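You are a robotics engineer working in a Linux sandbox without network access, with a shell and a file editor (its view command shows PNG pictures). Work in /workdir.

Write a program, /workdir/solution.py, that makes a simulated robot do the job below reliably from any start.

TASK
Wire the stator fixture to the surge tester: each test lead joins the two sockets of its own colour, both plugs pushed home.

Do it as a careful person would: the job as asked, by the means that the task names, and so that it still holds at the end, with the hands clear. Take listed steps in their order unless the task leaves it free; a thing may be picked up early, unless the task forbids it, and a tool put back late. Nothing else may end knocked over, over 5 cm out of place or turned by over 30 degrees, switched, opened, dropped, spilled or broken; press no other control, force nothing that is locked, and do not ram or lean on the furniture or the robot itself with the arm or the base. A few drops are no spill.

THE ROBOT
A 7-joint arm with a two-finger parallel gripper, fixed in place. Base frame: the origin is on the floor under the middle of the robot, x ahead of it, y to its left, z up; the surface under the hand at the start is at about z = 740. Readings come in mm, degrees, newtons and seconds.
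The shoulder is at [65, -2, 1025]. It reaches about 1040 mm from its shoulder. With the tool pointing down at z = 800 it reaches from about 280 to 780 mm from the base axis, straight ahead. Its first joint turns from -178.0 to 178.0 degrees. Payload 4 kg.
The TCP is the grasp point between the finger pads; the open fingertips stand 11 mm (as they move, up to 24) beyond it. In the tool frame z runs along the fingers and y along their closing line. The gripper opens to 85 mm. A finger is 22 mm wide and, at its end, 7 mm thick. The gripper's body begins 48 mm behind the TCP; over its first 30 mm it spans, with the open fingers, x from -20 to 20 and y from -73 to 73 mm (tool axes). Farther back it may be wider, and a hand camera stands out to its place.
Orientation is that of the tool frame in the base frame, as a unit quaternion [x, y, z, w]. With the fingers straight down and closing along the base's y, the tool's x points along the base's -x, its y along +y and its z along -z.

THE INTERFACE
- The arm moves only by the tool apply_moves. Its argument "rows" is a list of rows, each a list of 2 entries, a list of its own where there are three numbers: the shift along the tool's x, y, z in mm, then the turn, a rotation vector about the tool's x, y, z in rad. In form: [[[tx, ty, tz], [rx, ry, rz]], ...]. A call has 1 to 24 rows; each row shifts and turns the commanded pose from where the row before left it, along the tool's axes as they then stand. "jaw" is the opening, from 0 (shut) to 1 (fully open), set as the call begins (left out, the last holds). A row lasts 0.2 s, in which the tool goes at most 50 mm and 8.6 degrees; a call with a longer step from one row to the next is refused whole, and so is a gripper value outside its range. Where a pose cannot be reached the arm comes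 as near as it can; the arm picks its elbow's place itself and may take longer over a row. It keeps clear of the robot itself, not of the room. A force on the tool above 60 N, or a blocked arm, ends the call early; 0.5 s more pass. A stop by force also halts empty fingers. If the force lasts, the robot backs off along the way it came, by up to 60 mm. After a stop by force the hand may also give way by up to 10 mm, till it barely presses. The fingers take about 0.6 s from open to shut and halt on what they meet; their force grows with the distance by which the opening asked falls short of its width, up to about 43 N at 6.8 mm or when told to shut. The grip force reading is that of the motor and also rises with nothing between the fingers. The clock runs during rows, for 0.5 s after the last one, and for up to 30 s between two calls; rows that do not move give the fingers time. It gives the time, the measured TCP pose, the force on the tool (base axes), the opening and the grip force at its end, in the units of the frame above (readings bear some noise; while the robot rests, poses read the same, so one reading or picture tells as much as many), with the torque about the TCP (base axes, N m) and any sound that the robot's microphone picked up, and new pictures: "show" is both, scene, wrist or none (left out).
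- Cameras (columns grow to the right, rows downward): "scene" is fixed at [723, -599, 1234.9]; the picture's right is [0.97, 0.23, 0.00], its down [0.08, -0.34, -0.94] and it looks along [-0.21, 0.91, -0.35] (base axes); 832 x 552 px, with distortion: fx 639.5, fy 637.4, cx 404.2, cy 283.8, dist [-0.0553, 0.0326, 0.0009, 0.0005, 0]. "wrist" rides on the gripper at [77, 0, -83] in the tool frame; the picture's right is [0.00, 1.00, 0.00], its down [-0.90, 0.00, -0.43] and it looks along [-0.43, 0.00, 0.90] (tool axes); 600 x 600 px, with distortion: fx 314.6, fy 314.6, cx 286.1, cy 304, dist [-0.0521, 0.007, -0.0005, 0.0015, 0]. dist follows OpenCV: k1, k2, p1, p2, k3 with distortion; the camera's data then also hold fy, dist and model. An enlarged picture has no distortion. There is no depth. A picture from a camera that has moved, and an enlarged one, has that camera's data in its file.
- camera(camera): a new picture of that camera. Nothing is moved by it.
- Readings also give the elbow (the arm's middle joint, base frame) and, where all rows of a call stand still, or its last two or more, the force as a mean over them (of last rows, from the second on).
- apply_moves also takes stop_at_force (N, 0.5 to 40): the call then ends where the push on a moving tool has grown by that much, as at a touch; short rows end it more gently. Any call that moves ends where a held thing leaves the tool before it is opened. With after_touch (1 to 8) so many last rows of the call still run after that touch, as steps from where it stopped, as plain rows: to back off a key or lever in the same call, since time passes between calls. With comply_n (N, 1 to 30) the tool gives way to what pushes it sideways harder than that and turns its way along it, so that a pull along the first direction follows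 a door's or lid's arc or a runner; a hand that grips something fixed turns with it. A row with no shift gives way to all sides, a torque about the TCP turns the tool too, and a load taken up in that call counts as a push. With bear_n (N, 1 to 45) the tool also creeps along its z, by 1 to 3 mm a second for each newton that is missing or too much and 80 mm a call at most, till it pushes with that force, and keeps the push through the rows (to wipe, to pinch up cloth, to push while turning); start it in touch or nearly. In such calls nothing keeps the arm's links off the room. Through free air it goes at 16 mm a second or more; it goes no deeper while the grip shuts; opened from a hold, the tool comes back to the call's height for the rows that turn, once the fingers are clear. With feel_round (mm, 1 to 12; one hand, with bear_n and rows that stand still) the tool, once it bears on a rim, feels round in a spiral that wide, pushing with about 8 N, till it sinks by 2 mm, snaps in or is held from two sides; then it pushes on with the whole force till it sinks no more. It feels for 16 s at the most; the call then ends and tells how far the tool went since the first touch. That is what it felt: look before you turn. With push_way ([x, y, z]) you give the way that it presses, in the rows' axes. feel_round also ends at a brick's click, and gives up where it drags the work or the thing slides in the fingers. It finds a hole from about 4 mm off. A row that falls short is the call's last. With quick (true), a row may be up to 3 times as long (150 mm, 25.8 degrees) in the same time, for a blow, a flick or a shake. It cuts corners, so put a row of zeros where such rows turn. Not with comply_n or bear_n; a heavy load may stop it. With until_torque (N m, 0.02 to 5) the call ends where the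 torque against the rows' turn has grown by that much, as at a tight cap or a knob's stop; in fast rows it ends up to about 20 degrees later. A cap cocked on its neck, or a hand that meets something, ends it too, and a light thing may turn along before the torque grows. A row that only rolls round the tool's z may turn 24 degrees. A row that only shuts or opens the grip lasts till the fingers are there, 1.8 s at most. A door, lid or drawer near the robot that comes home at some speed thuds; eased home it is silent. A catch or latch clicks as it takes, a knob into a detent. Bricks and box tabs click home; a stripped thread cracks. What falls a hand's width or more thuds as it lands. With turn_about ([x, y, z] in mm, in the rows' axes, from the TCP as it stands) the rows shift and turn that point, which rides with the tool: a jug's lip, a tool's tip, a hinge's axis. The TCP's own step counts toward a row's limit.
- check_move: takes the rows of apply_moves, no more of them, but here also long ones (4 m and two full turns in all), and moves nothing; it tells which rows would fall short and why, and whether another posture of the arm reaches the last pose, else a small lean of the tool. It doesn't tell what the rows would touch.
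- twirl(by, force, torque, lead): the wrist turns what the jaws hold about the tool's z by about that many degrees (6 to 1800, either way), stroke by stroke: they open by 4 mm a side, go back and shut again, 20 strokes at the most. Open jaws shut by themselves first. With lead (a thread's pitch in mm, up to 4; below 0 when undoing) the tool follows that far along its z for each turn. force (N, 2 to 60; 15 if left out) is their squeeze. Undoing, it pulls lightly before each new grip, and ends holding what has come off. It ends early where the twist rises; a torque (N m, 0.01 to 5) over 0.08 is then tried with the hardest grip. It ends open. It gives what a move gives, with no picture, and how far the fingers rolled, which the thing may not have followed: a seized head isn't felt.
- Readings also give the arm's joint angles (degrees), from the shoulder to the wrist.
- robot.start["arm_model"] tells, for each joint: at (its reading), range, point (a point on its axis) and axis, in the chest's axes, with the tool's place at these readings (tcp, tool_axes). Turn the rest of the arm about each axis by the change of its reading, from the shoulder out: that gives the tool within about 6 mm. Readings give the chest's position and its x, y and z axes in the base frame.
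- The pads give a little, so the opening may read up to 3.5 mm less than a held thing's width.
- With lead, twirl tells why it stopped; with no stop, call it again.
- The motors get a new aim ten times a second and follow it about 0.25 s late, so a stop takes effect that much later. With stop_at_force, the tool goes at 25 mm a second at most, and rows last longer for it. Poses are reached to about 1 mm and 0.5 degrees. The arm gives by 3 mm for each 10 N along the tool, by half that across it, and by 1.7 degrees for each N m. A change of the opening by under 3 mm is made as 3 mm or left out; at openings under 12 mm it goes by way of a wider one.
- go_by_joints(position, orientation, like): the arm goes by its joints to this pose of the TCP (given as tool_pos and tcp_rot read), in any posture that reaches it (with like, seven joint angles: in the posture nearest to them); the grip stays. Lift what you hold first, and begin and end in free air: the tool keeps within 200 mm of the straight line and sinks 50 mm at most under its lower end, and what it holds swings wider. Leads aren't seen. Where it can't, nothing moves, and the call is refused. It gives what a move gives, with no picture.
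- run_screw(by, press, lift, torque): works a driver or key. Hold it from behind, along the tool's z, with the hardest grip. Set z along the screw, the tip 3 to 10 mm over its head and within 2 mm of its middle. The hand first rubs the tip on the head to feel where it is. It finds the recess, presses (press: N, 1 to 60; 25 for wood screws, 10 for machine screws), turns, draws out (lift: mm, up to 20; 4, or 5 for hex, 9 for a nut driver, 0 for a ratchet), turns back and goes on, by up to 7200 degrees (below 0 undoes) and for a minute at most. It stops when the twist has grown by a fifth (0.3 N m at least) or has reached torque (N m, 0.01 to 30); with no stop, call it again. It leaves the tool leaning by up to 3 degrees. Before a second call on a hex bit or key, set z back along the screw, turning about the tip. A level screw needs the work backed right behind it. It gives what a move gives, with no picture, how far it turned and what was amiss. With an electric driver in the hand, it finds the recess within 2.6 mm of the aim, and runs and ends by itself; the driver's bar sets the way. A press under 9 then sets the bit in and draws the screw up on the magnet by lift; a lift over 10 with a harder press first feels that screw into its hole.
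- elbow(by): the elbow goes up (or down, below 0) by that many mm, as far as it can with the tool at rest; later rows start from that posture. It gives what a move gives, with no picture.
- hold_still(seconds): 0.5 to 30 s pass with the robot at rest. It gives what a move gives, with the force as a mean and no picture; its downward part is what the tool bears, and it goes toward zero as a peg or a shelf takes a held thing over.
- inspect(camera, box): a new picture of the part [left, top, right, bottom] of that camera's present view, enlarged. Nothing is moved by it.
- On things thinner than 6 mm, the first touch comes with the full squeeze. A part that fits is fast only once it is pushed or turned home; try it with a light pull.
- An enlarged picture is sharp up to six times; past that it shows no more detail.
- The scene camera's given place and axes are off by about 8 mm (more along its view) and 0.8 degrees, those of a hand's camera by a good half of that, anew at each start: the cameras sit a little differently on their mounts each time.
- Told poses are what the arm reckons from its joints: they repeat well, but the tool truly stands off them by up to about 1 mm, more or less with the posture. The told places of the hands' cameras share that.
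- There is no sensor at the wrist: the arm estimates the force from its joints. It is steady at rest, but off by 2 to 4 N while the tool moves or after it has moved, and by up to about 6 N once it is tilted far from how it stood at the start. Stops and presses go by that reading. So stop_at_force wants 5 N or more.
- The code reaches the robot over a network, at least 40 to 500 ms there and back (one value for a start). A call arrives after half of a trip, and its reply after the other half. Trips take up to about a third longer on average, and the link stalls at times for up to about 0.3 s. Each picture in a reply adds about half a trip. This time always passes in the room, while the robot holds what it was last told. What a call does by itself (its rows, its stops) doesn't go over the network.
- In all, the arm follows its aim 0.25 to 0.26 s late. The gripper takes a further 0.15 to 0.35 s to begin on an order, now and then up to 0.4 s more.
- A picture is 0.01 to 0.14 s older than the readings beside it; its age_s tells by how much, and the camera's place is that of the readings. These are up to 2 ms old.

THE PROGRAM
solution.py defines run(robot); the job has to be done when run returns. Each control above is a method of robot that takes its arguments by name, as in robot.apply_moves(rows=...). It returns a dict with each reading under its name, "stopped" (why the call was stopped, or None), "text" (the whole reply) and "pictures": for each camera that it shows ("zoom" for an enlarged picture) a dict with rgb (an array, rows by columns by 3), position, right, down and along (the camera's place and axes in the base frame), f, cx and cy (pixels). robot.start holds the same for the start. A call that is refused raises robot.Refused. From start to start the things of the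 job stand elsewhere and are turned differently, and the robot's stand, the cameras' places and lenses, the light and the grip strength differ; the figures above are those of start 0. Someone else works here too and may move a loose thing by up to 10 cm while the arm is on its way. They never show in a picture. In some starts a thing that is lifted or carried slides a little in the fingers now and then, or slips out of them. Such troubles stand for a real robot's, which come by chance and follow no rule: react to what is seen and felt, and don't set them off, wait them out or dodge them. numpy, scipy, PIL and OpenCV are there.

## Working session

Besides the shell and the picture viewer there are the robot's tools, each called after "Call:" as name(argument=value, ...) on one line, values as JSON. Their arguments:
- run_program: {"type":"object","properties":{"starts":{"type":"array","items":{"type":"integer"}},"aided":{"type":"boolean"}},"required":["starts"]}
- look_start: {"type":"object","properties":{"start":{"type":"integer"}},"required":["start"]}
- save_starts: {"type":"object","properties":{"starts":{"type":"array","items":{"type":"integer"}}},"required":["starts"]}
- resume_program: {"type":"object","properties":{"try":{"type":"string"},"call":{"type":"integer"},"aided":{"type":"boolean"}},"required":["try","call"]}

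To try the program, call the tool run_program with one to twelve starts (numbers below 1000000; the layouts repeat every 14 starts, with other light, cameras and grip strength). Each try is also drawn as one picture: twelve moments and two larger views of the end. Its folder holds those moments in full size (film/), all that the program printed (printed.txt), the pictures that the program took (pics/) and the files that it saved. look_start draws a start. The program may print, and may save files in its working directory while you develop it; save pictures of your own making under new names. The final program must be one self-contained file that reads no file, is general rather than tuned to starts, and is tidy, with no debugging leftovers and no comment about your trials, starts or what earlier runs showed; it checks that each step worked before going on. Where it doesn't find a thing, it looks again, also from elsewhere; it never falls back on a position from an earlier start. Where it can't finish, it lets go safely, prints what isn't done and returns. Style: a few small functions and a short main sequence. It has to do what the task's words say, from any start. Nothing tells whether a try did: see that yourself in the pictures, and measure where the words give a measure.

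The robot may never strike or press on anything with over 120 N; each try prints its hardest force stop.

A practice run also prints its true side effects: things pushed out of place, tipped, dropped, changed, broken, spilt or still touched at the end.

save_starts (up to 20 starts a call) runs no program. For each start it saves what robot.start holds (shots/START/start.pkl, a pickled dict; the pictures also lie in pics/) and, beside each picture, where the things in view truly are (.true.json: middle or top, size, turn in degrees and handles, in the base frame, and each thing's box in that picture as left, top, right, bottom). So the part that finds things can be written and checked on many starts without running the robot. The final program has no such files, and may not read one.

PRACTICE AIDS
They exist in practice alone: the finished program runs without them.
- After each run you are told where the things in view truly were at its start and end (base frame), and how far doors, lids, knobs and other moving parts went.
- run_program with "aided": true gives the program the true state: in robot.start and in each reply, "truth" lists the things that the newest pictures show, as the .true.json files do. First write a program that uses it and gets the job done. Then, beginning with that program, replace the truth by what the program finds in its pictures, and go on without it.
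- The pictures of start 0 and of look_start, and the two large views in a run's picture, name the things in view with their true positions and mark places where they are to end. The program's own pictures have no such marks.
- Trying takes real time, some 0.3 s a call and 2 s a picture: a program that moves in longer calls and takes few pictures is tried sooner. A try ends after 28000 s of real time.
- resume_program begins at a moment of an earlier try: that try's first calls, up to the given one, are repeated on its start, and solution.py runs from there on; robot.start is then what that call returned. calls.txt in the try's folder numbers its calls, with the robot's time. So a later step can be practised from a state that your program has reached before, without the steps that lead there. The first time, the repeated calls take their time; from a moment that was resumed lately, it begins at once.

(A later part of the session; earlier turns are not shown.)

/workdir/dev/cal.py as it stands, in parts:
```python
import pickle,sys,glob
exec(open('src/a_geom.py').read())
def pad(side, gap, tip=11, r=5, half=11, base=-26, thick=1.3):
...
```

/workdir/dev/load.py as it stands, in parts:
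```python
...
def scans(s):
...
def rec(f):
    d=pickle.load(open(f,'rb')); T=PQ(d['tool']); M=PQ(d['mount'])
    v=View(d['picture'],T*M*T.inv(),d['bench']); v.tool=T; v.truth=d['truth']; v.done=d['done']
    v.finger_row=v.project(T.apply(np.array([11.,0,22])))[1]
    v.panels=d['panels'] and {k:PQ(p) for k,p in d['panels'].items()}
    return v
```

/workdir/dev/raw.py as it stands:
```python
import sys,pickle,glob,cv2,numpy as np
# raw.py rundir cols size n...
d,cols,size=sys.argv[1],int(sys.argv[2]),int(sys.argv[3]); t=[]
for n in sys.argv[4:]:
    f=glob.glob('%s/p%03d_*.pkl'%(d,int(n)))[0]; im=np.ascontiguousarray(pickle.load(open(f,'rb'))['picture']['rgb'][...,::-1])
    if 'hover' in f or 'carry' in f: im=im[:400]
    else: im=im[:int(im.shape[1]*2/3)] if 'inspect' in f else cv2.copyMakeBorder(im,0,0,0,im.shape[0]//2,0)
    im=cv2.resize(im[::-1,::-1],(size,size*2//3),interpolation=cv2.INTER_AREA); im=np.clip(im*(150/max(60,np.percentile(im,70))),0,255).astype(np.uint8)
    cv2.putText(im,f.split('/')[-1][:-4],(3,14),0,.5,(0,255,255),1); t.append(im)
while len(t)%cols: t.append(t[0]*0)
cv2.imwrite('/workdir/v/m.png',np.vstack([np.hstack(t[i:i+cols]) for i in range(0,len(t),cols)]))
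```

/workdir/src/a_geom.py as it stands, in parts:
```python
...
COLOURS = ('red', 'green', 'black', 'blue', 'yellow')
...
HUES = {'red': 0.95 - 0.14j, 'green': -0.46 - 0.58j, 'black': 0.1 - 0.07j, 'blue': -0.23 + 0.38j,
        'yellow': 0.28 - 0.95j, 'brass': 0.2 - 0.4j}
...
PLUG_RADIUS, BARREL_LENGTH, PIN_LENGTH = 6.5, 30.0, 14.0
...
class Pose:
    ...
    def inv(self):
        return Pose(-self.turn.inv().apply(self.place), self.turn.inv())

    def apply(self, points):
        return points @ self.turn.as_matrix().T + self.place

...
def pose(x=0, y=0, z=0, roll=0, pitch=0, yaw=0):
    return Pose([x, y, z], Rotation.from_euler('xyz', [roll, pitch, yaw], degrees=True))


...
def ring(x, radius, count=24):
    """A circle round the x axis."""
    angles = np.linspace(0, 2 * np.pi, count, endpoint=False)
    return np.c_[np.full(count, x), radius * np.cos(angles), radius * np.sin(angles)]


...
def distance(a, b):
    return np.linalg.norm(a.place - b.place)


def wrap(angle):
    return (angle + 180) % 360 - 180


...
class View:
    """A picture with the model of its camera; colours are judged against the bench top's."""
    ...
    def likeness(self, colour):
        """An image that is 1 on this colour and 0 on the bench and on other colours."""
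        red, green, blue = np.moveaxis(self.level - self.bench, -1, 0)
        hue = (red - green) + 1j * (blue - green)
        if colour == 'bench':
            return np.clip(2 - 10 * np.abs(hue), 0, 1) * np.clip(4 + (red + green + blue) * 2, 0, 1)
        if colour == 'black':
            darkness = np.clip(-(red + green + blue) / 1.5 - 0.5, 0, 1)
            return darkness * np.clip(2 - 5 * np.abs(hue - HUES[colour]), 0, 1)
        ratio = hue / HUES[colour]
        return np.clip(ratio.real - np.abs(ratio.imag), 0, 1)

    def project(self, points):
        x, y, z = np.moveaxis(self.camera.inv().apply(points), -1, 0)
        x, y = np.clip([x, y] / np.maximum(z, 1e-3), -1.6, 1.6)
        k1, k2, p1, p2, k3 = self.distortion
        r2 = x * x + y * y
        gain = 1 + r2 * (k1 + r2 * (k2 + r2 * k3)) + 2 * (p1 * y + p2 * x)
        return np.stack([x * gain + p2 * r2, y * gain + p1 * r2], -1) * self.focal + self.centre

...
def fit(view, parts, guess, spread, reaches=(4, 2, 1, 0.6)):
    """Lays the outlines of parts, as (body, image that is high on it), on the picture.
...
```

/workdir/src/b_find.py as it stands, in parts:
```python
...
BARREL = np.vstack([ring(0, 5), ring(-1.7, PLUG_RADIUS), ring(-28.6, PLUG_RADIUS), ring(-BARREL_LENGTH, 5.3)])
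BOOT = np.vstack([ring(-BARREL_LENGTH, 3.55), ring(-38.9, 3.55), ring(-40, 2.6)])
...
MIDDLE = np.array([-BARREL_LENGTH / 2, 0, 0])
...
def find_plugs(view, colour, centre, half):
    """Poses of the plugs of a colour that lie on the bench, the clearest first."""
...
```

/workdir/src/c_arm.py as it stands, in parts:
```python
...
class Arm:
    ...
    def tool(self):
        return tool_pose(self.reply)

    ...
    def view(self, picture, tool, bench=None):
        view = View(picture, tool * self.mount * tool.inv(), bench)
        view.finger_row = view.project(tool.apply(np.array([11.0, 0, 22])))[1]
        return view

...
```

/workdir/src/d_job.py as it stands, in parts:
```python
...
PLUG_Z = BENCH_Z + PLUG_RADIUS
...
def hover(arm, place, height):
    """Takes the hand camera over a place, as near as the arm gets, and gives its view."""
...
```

View /workdir/v/m.png

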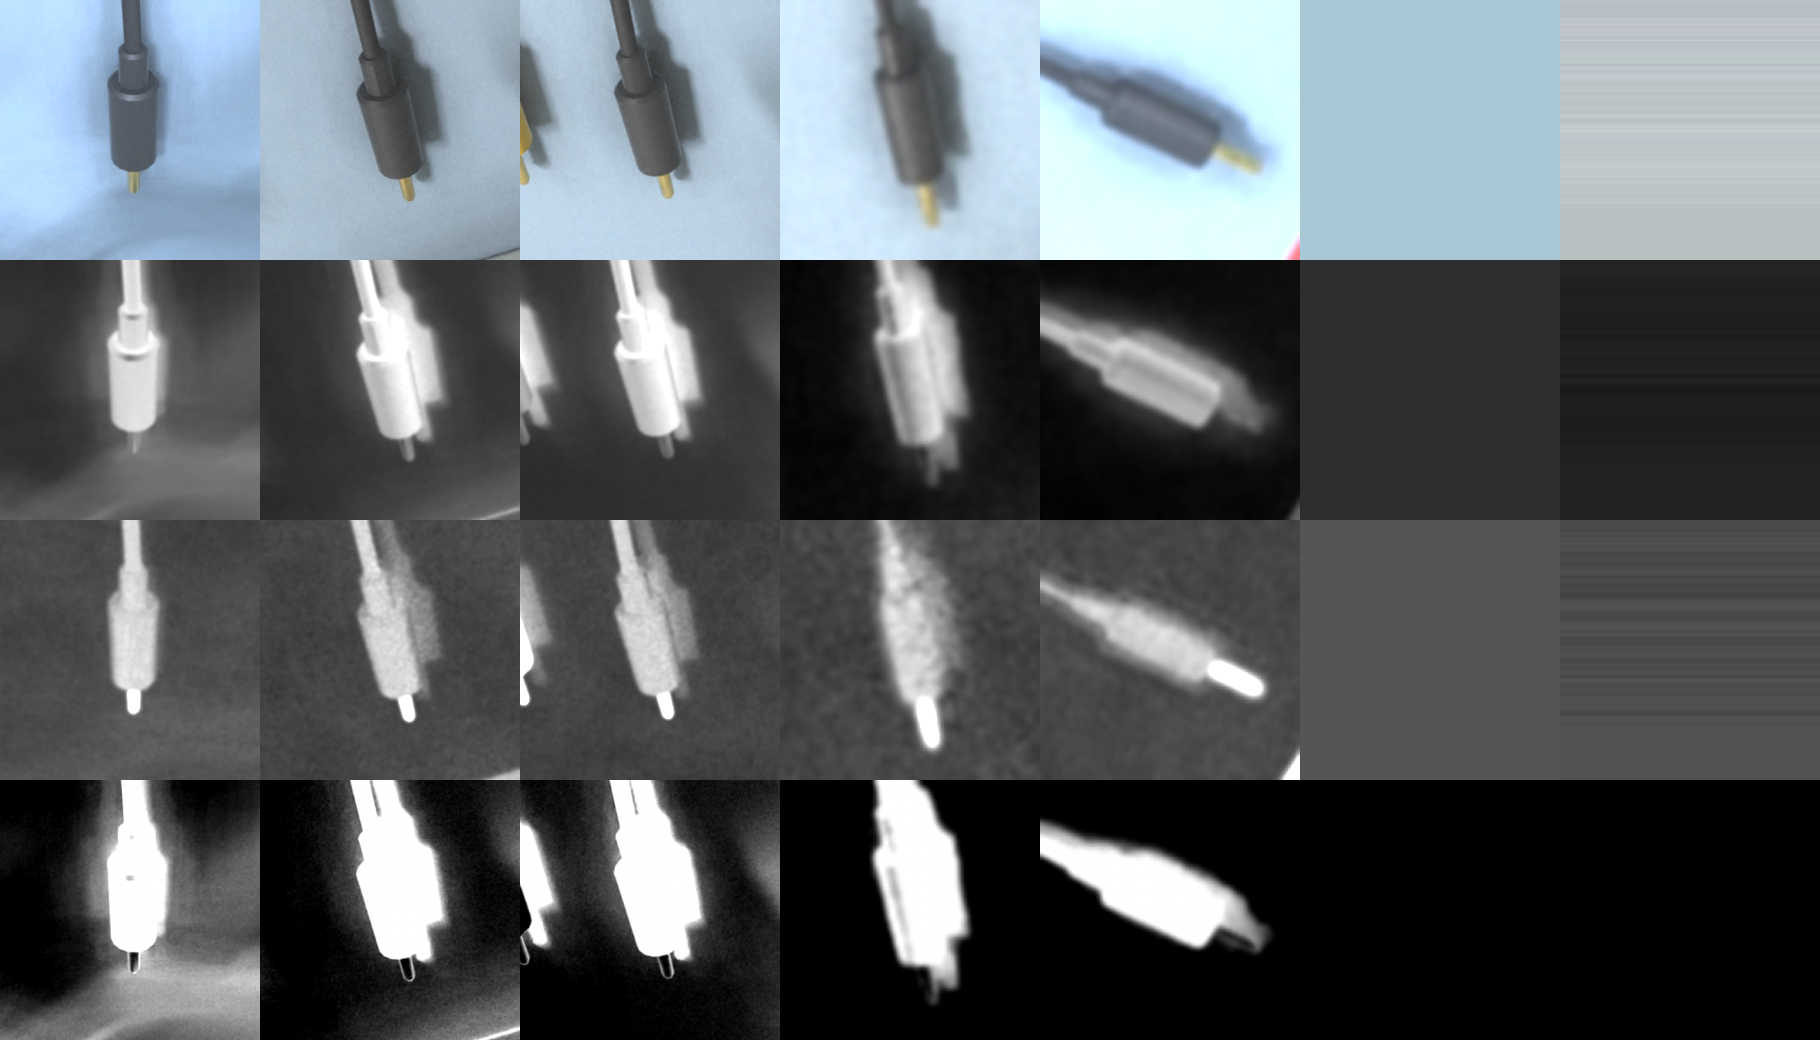

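```bash
cd /workdir && cat > dev/bench_plugs.py <<'E'
exec(open('/workdir/dev/load.py').read())
def dataset(runs='01[34]'):
    D=[('scan',v,'s%d'%s) for s in S for v in scans(s)[:4]]
    for f in sorted(glob.glob(f'/workdir/runs/{runs}_start*/p*.pkl')):
        k=f[:-4].split('_',2)[-1]
        if k in('hover','look_over','pick','take'): D.append(('zoom' if k in('pick','take') else 'hover',f,f[14:-4]))
    return D
def truths(v,c):
    out=[]
    for t in v.truth or []:
        if t['name']==c+' test plug' and t['centre'][2]<749:
            P=pose(*t['centre'],yaw=t['yaw']+90)*pose(x=13); u=v.project(P.apply(np.array([[14.,0,0],[-42,0,0]])))
            if (u>8).all() and (u[:,0]<v.level.shape[1]-8).all() and (u[:,1]<min(getattr(v,'finger_row',380),v.level.shape[0]) if len(v.picture.get('dist',[])) else True)is not False and u[:,1].max()<(v.finger_row if np.isfinite(v.finger_row) else 340) and distance(P,v.camera)<450: out.append(P)
    return out
def evaluate(D,colours,show=False):
    R={}
    for kind,v,name in D:
        if isinstance(v,str): v=rec(v)
        for c in colours:
            T=truths(v,c)
            if not T: continue
            if kind=='zoom':
                T=[P for P in T if np.linalg.norm((P.place-v.tool.place)[:2])<40]
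                if not T: continue
                F=find_plugs(v,c,np.r_[T[0].apply(MIDDLE)[:2],PLUG_Z],60)
            else: F=find_plugs(v,c,np.r_[v.tool.place[:2],PLUG_Z],330)
            for P in T:
                m=[f for f in F if distance(f,P)<12 and abs(wrap(f.heading-P.heading))<40]
                if m: e=P.inv().apply(m[0].apply(MIDDLE))-MIDDLE; R.setdefault((c,kind),[]).append([e[0],e[1],wrap(m[0].heading-P.heading),*m[0].info])
                else:
                    R.setdefault((c,kind),[]).append([np.nan]*5)
                    if show: print('  miss',name,c,P.place.round())
    for k in sorted(R):
        a=np.array(R[k]); b=a[~np.isnan(a[:,0])]
        print(k,'n',len(a),'miss',len(a)-len(b),'p90',np.percentile(abs(b[:,:3]),90,axis=0).round(1),'max',abs(b[:,:3]).max(0).round(1),'info p10',np.percentile(b[:,3:],10,axis=0).round(2))
E
cat > /tmp/t10.py <<'E'
exec(open('/workdir/dev/bench_plugs.py').read())
D=dataset()
evaluate(D,['black'])
old=View.likeness
def mk(a,b,sig,dk):
    def likeness(self,colour):
        if colour!='black': return old(self,colour)
        red, green, blue = np.moveaxis(cv2.GaussianBlur(self.level,(0,0),sig) - self.bench, -1, 0)
        hue = (red - green) + 1j * (blue - green)
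        darkness = np.clip(-(self.level-self.bench).sum(2) / 1.5 - dk, 0, 1)
        return darkness*np.clip(a*hue.real-b*hue.imag,0,1)*np.clip(2 - 5 * np.abs(hue - HUES[colour]), 0, 1)
    return likeness
for a,b,sig,dk in [(10,0,1,.5),(8,3,1,.5),(8,3,1,.3)]:
    View.likeness=mk(a,b,sig,dk); print(a,b,sig,dk); evaluate(dataset(),['black'])
E
time python /tmp/t10.py
```

```text
('black', 'hover') n 83 miss 10 p90 [ 2.1  7.7 12.6] max [ 7.4 10.9 13.8] info p10 [1.09 0.48]
('black', 'scan') n 15 miss 0 p90 [2.  2.7 6.1] max [ 2.5  3.  10.7] info p10 [1.13 0.87]
('black', 'zoom') n 16 miss 3 p90 [1.  2.  0.7] max [ 1.1  2.5 10.4] info p10 [1.14 0.56]
10 0 1 0.5
('black', 'hover') n 83 miss 2 p90 [2.  2.9 2.7] max [4.2 9.4 8.9] info p10 [1.13 0.77]
('black', 'scan') n 15 miss 0 p90 [1.7 2.4 2.4] max [2.4 2.6 5. ] info p10 [1.06 0.79]
('black', 'zoom') n 16 miss 0 p90 [1.1 1.5 0.6] max [1.2 2.2 0.8] info p10 [1.4  0.77]
8 3 1 0.5
('black', 'hover') n 83 miss 2 p90 [2.  2.9 3. ] max [4.3 9.5 7.5] info p10 [1.12 0.75]
('black', 'scan') n 15 miss 0 p90 [1.8 2.2 2.5] max [2.1 2.6 4.1] info p10 [1.07 0.8 ]
('black', 'zoom') n 16 miss 0 p90 [1.1 1.5 0.7] max [1.2 2.2 0.8] info p10 [1.36 0.72]
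8 3 1 0.3
('black', 'hover') n 83 miss 0 p90 [1.9 2.6 2.1] max [ 4.5 10.4  9.9] info p10 [1.12 0.75]
('black', 'scan') n 15 miss 0 p90 [1.8 1.9 1.8] max [1.9 2.4 3.9] info p10 [1.01 0.84]
('black', 'zoom') n 16 miss 0 p90 [1.2 1.5 0.7] max [1.2 2.2 0.8] info p10 [1.36 0.72]
real	1m47.240s
user	1m43.305s
sys	0m2.043s
```

```bash
cd /workdir && python - <<'E'
p='src/a_geom.py'; s=open(p).read()
s=s.replace("""            darkness = np.clip(-(red + green + blue) / 1.5 - 0.5, 0, 1)
            return darkness * np.clip(2 - 5 * np.abs(hue - HUES[colour]), 0, 1)
""","""            darkness = np.clip(-(red + green + blue) / 1.5 - 0.3, 0, 1)
            unlike_shadow = np.clip(cv2.GaussianBlur(red - green, (0, 0), 1) / HUES[colour].real, 0, 1)
            return darkness * unlike_shadow * np.clip(2 - 5 * np.abs(hue - HUES[colour]), 0, 1)
""")
open(p,'w').write(s)
E
cat > /tmp/t10.py <<'E'
exec(open('/workdir/dev/bench_plugs.py').read())
evaluate(dataset(),COLOURS,True)
PIN = np.vstack([ring(0, 2), ring(PIN_LENGTH-1, 2), ring(PIN_LENGTH,1)])
def fit_plug(view, colour, guess, spread, reaches=(4, 2, 1)):
    return fit(view, [(part, view.likeness(colour)) for part in (BARREL, BOOT)]+[(PIN,view.likeness('brass'))], guess, np.array(spread), reaches)
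evaluate(dataset(),['black','blue'])
E
time python /tmp/t10.py
```

```text
  miss 013_start0/p032_pick blue [405. 383. 747.]
  miss 013_start0/p034_pick blue [405. 383. 747.]
  miss 013_start0/p038_pick blue [405. 383. 747.]
  miss 014_start0/p067_hover blue [515. 347. 747.]
  miss 014_start0/p079_hover blue [528. 361. 747.]
  miss 014_start0/p080_hover blue [528. 361. 747.]
  miss 014_start0/p084_hover blue [528. 361. 747.]
  miss 014_start0/p085_hover blue [528. 361. 747.]
  miss 014_start0/p089_hover blue [528. 361. 747.]
  miss 014_start0/p090_hover blue [528. 361. 747.]
  miss 014_start0/p092_hover blue [528. 361. 747.]
  miss 014_start0/p094_hover blue [528. 361. 747.]
  miss 014_start0/p095_hover blue [528. 361. 747.]
  miss 014_start0/p099_hover blue [528. 361. 747.]
  miss 014_start0/p101_hover blue [528. 361. 747.]
  miss 014_start0/p107_hover blue [528. 361. 747.]
  miss 014_start0/p111_hover blue [528. 361. 747.]
  miss 014_start0/p112_hover blue [528. 361. 747.]
  miss 014_start0/p114_hover blue [528. 361. 747.]
  miss 014_start0/p116_hover blue [528. 361. 747.]
  miss 014_start0/p118_hover blue [528. 361. 747.]
  miss 014_start0/p122_hover blue [528. 361. 747.]
  miss 014_start0/p124_hover blue [528. 361. 747.]
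  miss 014_start0/p126_hover blue [528. 361. 747.]
  miss 014_start0/p128_hover blue [528. 361. 747.]
  miss 014_start9/p050_hover green [488. -27. 747.]
  miss 014_start9/p056_hover green [488. -27. 747.]
  miss 014_start9/p058_hover green [488. -27. 747.]
  miss 014_start9/p068_pick green [461. -34. 747.]
  miss 014_start9/p074_pick green [461. -34. 747.]
('black', 'hover') n 83 miss 0 p90 [1.8 2.5 2.1] max [ 4.7 10.5  4.7] info p10 [1.13 0.77]
('black', 'scan') n 15 miss 0 p90 [1.6 2.1 1.7] max [1.9 2.4 3.6] info p10 [1.02 0.89]
('black', 'zoom') n 16 miss 0 p90 [1.2 1.5 0.6] max [1.7 2.2 0.8] info p10 [1.39 0.77]
('blue', 'hover') n 129 miss 22 p90 [2.5 1.6 1.8] max [4.7 6.3 3. ] info p10 [1.25 0.81]
('blue', 'scan') n 6 miss 0 p90 [2.3 1.2 1.2] max [2.5 1.5 1.5] info p10 [1.08 0.89]
('blue', 'zoom') n 15 miss 3 p90 [2.  1.6 0.5] max [2.2 2.3 7.2] info p10 [1.37 0.73]
('green', 'hover') n 88 miss 3 p90 [2.1 1.4 1.3] max [8.6 2.2 4.5] info p10 [1.19 0.73]
('green', 'scan') n 18 miss 0 p90 [2.8 1.3 0.9] max [3.4 1.5 1.2] info p10 [1.23 0.92]
('green', 'zoom') n 12 miss 2 p90 [1.8 1.3 0.3] max [2.1 1.4 0.3] info p10 [1.42 0.9 ]
('red', 'hover') n 50 miss 0 p90 [1.9 1.4 0.8] max [ 3.   2.4 16.5] info p10 [1.31 0.88]
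('red', 'scan') n 16 miss 0 p90 [2.8 1.4 0.7] max [3.3 1.6 1.2] info p10 [1.16 0.92]
('red', 'zoom') n 13 miss 0 p90 [1.1 0.9 0.4] max [1.3 1.1 0.7] info p10 [1.41 0.9 ]
('yellow', 'hover') n 97 miss 0 p90 [2.1 1.7 2.9] max [2.7 2.1 4.3] info p10 [1.31 0.88]
('yellow', 'scan') n 2 miss 0 p90 [1.  1.1 0.6] max [1.1 1.1 0.6] info p10 [1.31 0.94]
('yellow', 'zoom') n 13 miss 0 p90 [1.4 1.2 0.7] max [1.4 1.7 0.9] info p10 [1.49 0.9 ]
('black', 'hover') n 83 miss 1 p90 [1.9 1.8 1.6] max [ 3.6 10.9  2.5] info p10 [1.13 0.79]
('black', 'scan') n 15 miss 0 p90 [2.1 2.  1.3] max [2.4 2.4 1.7] info p10 [1.02 0.9 ]
('black', 'zoom') n 16 miss 0 p90 [1.2 1.5 0.6] max [1.2 2.2 0.7] info p10 [1.39 0.76]
('blue', 'hover') n 129 miss 22 p90 [2.4 1.3 0.8] max [6.2 6.2 1.3] info p10 [1.25 0.83]
('blue', 'scan') n 6 miss 0 p90 [2.7 0.9 0.8] max [3.4 1.3 1. ] info p10 [1.08 0.9 ]
('blue', 'zoom') n 15 miss 4 p90 [1.5 1.2 0.6] max [2.1 1.6 0.8] info p10 [1.37 0.9 ]
real	2m59.875s
user	2m56.460s
sys	0m1.035s
```

```bash
cd /workdir && python dev/raw.py runs/014_start0 3 640 61 67 79 84 89 94 101 114 126
```

```text
(no output)
```

View /workdir/v/m.png

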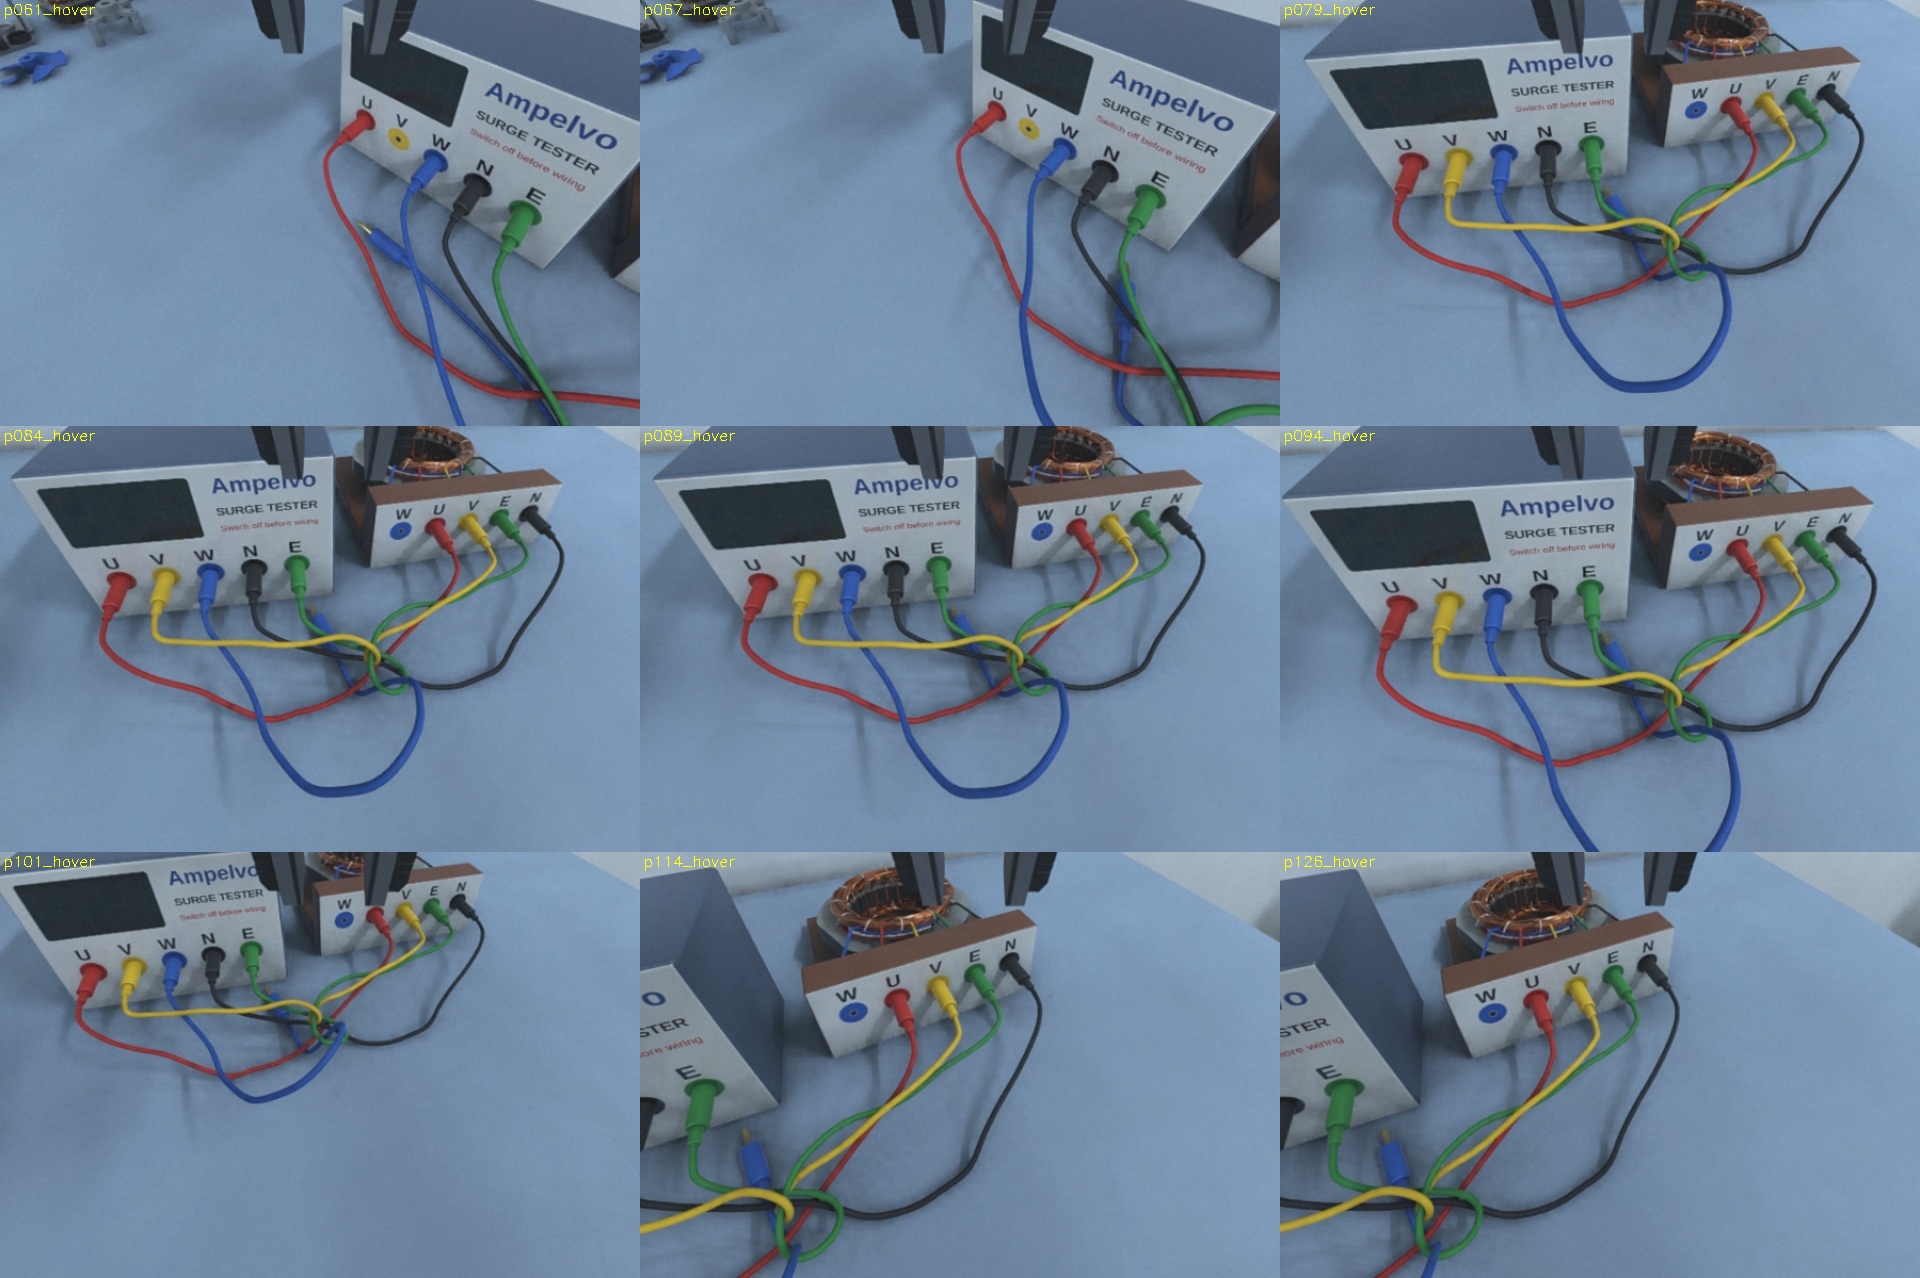

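```bash
cd /workdir && cat > /tmp/t11.py <<'E'
exec(open('/workdir/dev/load.py').read())
ims=[]
def crop(v,c,half=110):
    u=v.project(np.array(c,float)); sc=v.focal[0]/np.linalg.norm(c-v.camera.place); n=int(2*half*sc)
    I=cv2.resize(cv2.getRectSubPix(np.ascontiguousarray(v.picture['rgb'][...,::-1]),(n,n),tuple(u.tolist())),(620,620),interpolation=cv2.INTER_CUBIC)
    return np.clip(I*(160/np.percentile(I,60)),0,255).astype(np.uint8)
def best(vs,c):
    c=np.array(c,float); vs=[v for v in vs if (v.project(c)>25).all() and v.project(c)[0]<575 and v.project(c)[1]<350]
    return crop(min(vs,key=lambda v:np.linalg.norm(v.camera.place-c)),c)
R=lambda s,n:[rec(f) for f in sorted(glob.glob(f'runs/014_start{s}/p*hover.pkl'))[:n]]
ims.append(best(R(0,4),[240,390,744])); ims.append(best(R(2,5),[505,-30,744])); ims.append(best(R(9,8),[370,-45,744]))
import json
for s,a,b in [(1,'black','yellow'),(6,'blue','green'),(8,'green','red')]:
    T={t['name']:t for t in json.load(open(f'shots/{s}/pics/000_scene.true.json'))['things']}
    c=(np.array(T[a+' test lead']['centre'])+T[b+' test lead']['centre'])/2
    try: ims.append(best(scans(s),c))
    except Exception: ims.append(ims[0]*0)
cv2.imwrite('v/m.png',np.vstack([np.hstack(ims[:3]),np.hstack(ims[3:])]))
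E
python /tmp/t11.py
```

```text
Traceback (most recent call last):
  File "/tmp/t11.py", line 11, in <module>
    ims.append(best(R(0,4),[240,390,744])); ims.append(best(R(2,5),[505,-30,744])); ims.append(best(R(9,8),[370,-45,744]))
                                                                                               ~~~~^^^^^^^^^^^^^^^^^^^^^^
  File "/tmp/t11.py", line 9, in best
    return crop(min(vs,key=lambda v:np.linalg.norm(v.camera.place-c)),c)
                ~~~^^^^^^^^^^^^^^^^^^^^^^^^^^^^^^^^^^^^^^^^^^^^^^^^^^
ValueError: min() iterable argument is empty
```

View /workdir/v/m.png

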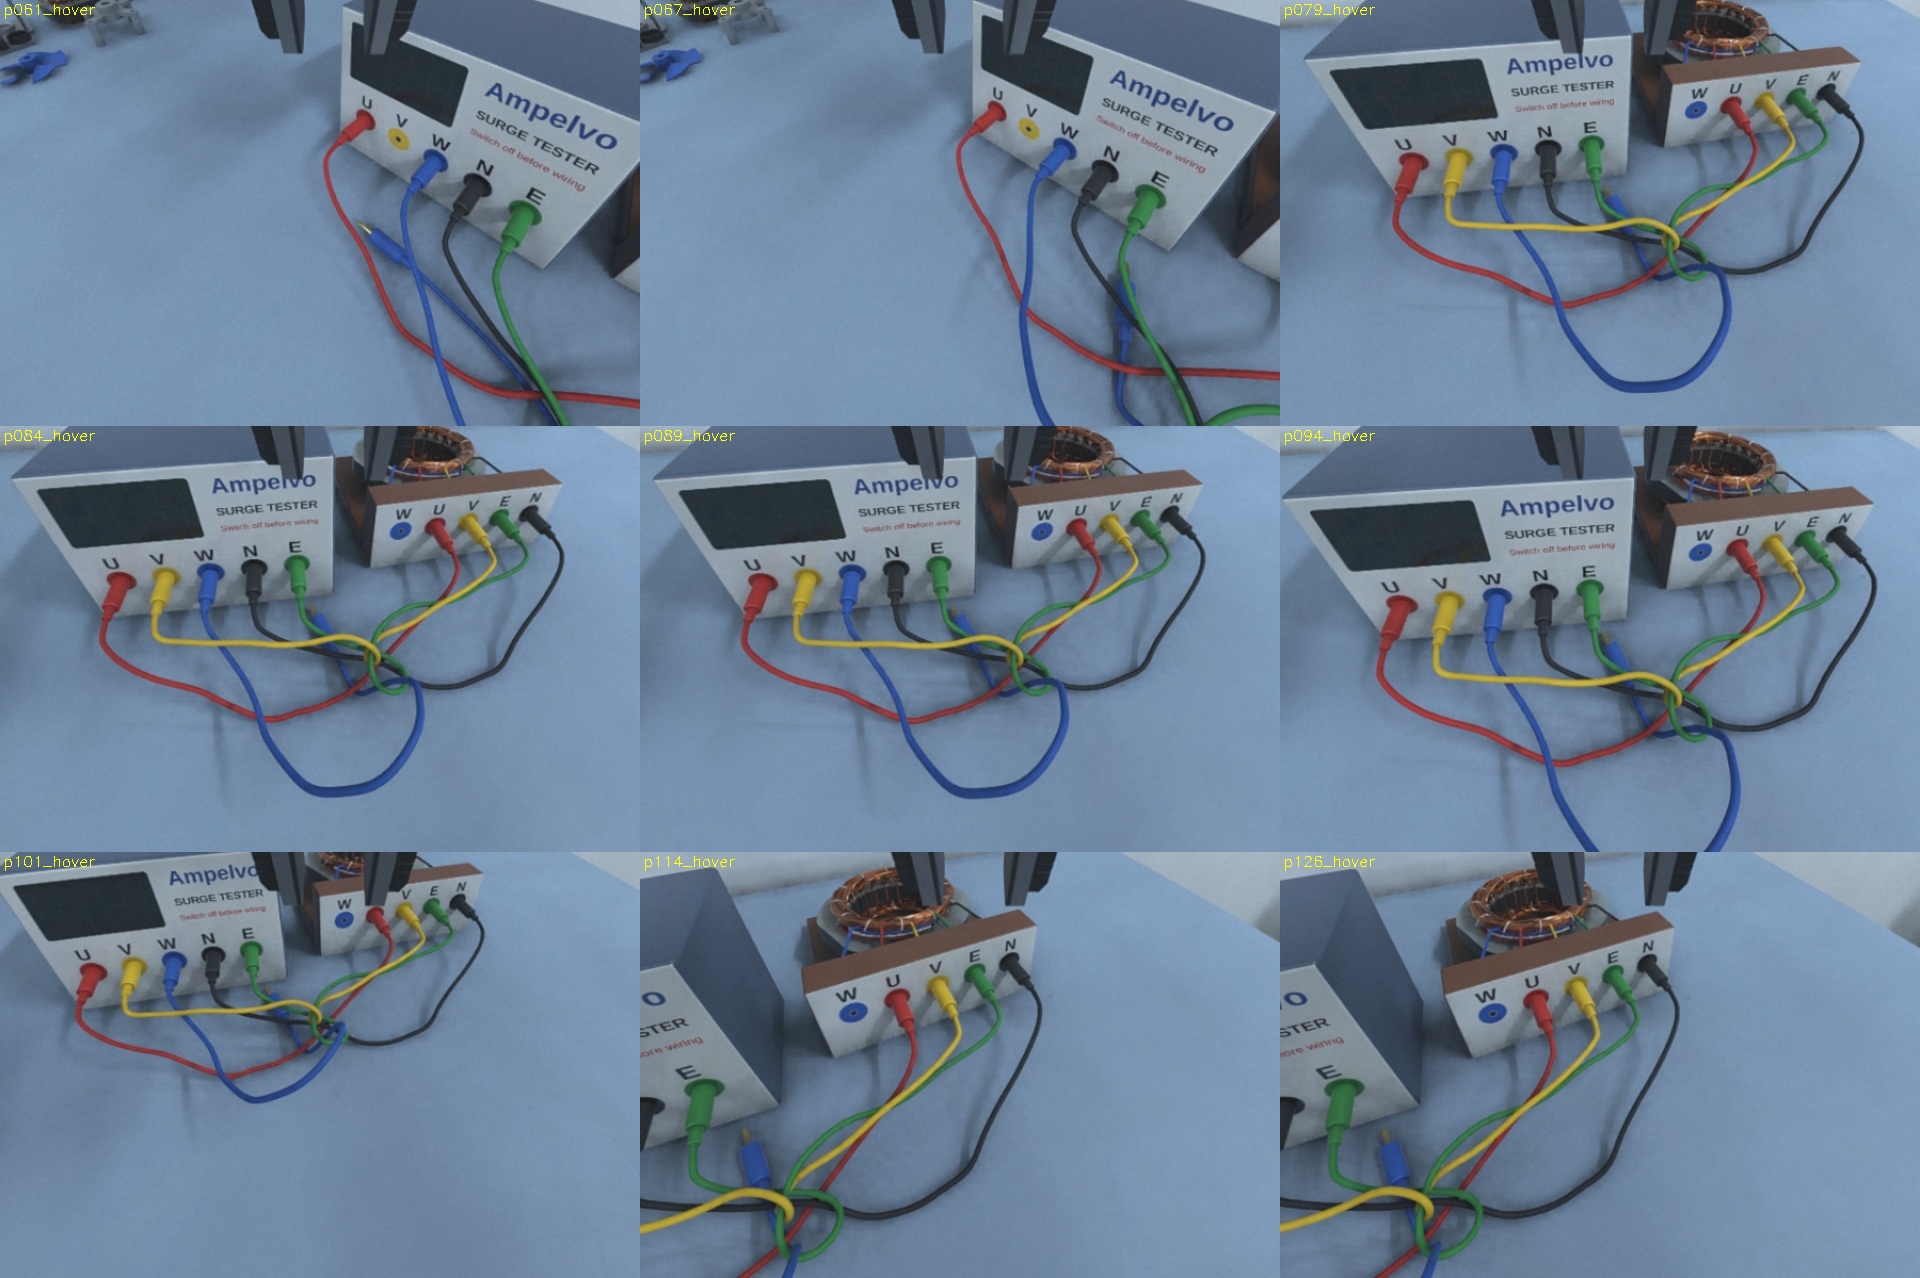

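```bash
cd /workdir && ls && ls dev runs 2>/dev/null | head -80 && wc -l src/*.py && cat src/a_geom.py
```

```text
__pycache__
dev
pics
runs
shots
solution.py
src
start0
v
dev:
base.py
bench_plugs.py
brief.sh
build.sh
cal.py
exp_common.py
hooks.py
lay.py
load.py
m1.py
m2.py
m3.py
mont.py
mounts.pkl
push.py
raw.py
src_013

runs:
002_start9
003_start7
004_start7
005_start7
006_start7
007_start7
008_start7
009_start7
010_start0
010_start1
010_start10
010_start11
010_start12
010_start2
010_start3
010_start4
010_start5
010_start6
010_start8
010_start9
011_start8
012_start0
012_start7
013_start0
013_start7
014_start0
014_start2
014_start7
014_start9
  183 src/a_geom.py
  138 src/b_find.py
  160 src/c_arm.py
  415 src/d_job.py
  896 total
"""Wires the stator fixture to the surge tester with five colour-coded test leads."""
from contextlib import suppress
from functools import lru_cache
from itertools import permutations, product

import cv2
import numpy as np
from scipy.ndimage import gaussian_filter1d, map_coordinates
from scipy.optimize import least_squares
from scipy.spatial import ConvexHull
from scipy.spatial.transform import Rotation

COLOURS = ('red', 'green', 'black', 'blue', 'yellow')
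# log(red / green) + i log(blue / green), taken against the bench top
HUES = {'red': 0.95 - 0.14j, 'green': -0.46 - 0.58j, 'black': 0.1 - 0.07j, 'blue': -0.23 + 0.38j,
        'yellow': 0.28 - 0.95j, 'brass': 0.2 - 0.4j}
BENCH_Z = 740.0
SOCKET_HEIGHT, SOCKET_PITCH, DISC_RADIUS = 48.0, 36.0, 11.0
PLUG_RADIUS, BARREL_LENGTH, PIN_LENGTH = 6.5, 30.0, 14.0
CELL = 2.0


# ---------------------------------------------------------------- geometry (mm, degrees)

class Pose:
    """A rigid placement; a * b is b given in the axes of a."""

    def __init__(self, place, turn):
        self.place, self.turn = np.array(place, float), turn

    def __mul__(self, other):
        return Pose(self.apply(other.place), self.turn * other.turn)

    def inv(self):
        return Pose(-self.turn.inv().apply(self.place), self.turn.inv())

    def apply(self, points):
        return points @ self.turn.as_matrix().T + self.place

    def shifted(self, by):
        return Pose(self.place + by, self.turn)

    @property
    def heading(self):
        x, y, _ = self.turn.apply([1, 0, 0])
        return np.degrees(np.arctan2(y, x))


def pose(x=0, y=0, z=0, roll=0, pitch=0, yaw=0):
    return Pose([x, y, z], Rotation.from_euler('xyz', [roll, pitch, yaw], degrees=True))


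def tool_pose(reply):
    return Pose(reply['tool_pos'], Rotation.from_quat(reply['tcp_rot']))


def ring(x, radius, count=24):
    """A circle round the x axis."""
    angles = np.linspace(0, 2 * np.pi, count, endpoint=False)
    return np.c_[np.full(count, x), radius * np.cos(angles), radius * np.sin(angles)]


def patch(aheads, lefts):
    """A level grid of points."""
    return np.array([(x, y, 0.0) for x in aheads for y in lefts])


def between(start, goal, part):
    change = start.inv() * goal
    return start * Pose(change.place * part, Rotation.from_rotvec(change.turn.as_rotvec() * part))


def along(goals, count):
    """The poses on straight moves from goal to goal, count to a move."""
    return [goals[0]] + [between(a, b, (i + 1) / count) for a, b in zip(goals, goals[1:]) for i in range(count)]


def distance(a, b):
    return np.linalg.norm(a.place - b.place)


def wrap(angle):
    return (angle + 180) % 360 - 180


# ---------------------------------------------------------------- pictures

class View:
    """A picture with the model of its camera; colours are judged against the bench top's."""

    def __init__(self, picture, correction=pose(), bench=None):
        axes = np.array([picture[key] for key in ('right', 'down', 'along')])
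        self.camera = correction * Pose(picture['position'], Rotation.from_matrix(axes.T))
        self.focal = np.array([picture['f'], picture.get('fy', picture['f'])])
        self.centre = np.array([picture['cx'], picture['cy']])
        self.distortion = picture.get('dist', np.zeros(5))
        self.picture, self.finger_row = picture, np.inf
        self.likeness = lru_cache(self.likeness)
        self.level = np.log(cv2.GaussianBlur(np.asarray(picture['rgb'], np.float32), (0, 0), 0.7) + 8)
        upper = self.level[:len(self.level) // 2:4, ::4].reshape(-1, 3)
        self.bench = np.median(upper[upper[:, 2] >= np.percentile(upper[:, 2], 50)], axis=0) if bench is None else bench

    def likeness(self, colour):
        """An image that is 1 on this colour and 0 on the bench and on other colours."""
        red, green, blue = np.moveaxis(self.level - self.bench, -1, 0)
        hue = (red - green) + 1j * (blue - green)
        if colour == 'bench':
            return np.clip(2 - 10 * np.abs(hue), 0, 1) * np.clip(4 + (red + green + blue) * 2, 0, 1)
        if colour == 'black':
            darkness = np.clip(-(red + green + blue) / 1.5 - 0.3, 0, 1)
            unlike_shadow = np.clip(cv2.GaussianBlur(red - green, (0, 0), 1) / HUES[colour].real, 0, 1)
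            return darkness * unlike_shadow * np.clip(2 - 5 * np.abs(hue - HUES[colour]), 0, 1)
        ratio = hue / HUES[colour]
        return np.clip(ratio.real - np.abs(ratio.imag), 0, 1)

    def project(self, points):
        x, y, z = np.moveaxis(self.camera.inv().apply(points), -1, 0)
        x, y = np.clip([x, y] / np.maximum(z, 1e-3), -1.6, 1.6)
        k1, k2, p1, p2, k3 = self.distortion
        r2 = x * x + y * y
        gain = 1 + r2 * (k1 + r2 * (k2 + r2 * k3)) + 2 * (p1 * y + p2 * x)
        return np.stack([x * gain + p2 * r2, y * gain + p1 * r2], -1) * self.focal + self.centre

    def share(self, colour, points):
        """The share of these points that show a colour."""
        return np.mean(sample(self.likeness(colour), self.project(points)) > 0.5)

    def shows(self, point):
        column, row = self.project(point)
        return 40 < column < self.level.shape[1] - 40 and 40 < row < self.finger_row - 25


def sample(image, pixels, outside=0.0):
    return map_coordinates(image, [pixels[..., 1], pixels[..., 0]], order=1, cval=outside)


def outline(view, placed, body, count=48):
    """Points of a convex body that lie on its outline, and the outline's normals in the picture."""
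    pixels = view.project(placed.apply(body))
    loop = ConvexHull(pixels).vertices
    loop = np.r_[loop, loop[0]]
    sides = np.diff(pixels[loop], axis=0)
    lengths = np.linalg.norm(sides, axis=1)
    at = np.interp((np.arange(count) + 0.5) / count * lengths.sum(), np.r_[0, np.cumsum(lengths)], range(len(loop)))
    side, part = at.astype(int), at[:, None] % 1
    points = body[loop[side]] * (1 - part) + body[loop[side + 1]] * part
    return points, sides[side, ::-1] * [1, -1] / lengths[side, None]


def find_edges(view, placed, body, image, reach):
    """Where the image falls off within reach (mm) of the body's outline: points, normals, pixels, steps."""
    points, normals = outline(view, placed, body)
    scale = view.focal[0] / np.linalg.norm(placed.place + placed.turn.apply(body.mean(0)) - view.camera.place)
    offsets = np.arange(-reach * scale - 2, reach * scale + 2, 0.25)
    lines = view.project(placed.apply(points))[:, None] + normals[:, None] * offsets[:, None]
    fall = -10 * np.nan_to_num(gaussian_filter1d(sample(image, lines, np.nan), 4, order=1, mode='nearest'))
    best = (fall * np.exp(-0.5 * (offsets / offsets[0]) ** 2)).argmax(1)
    each = np.arange(len(points))
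    return points, normals / (0.3 + scale * reach / 4), lines[each, best], fall[each, best]


def fit(view, parts, guess, spread, reaches=(4, 2, 1, 0.6)):
    """Lays the outlines of parts, as (body, image that is high on it), on the picture.

    spread is the doubt in the guess along and about its own axes. Gives the pose and, for each
    part, the share of its outline that was found.
    """
    change = np.zeros(6)
    for reach in reaches:
        found = [find_edges(view, guess * pose(*change), body, image, reach) for body, image in parts]
        points, normals, pixels, steps = map(np.concatenate, zip(*found))
        weights = np.clip(steps / 0.2 - 0.5, 0, 1)

        def misses(values):
            return ((view.project((guess * pose(*values)).apply(points)) - pixels) * normals).sum(1)

        def costs(values):
            miss = misses(values)
            return np.r_[weights * miss / np.sqrt(1 + miss ** 2), values / spread]

        change = least_squares(costs, change, x_scale=spread, max_nfev=20).x
    met = (weights > 0.3) & (np.abs(misses(change)) < 3)
    return guess * pose(*change), met.reshape(len(parts), -1).mean(1)
```

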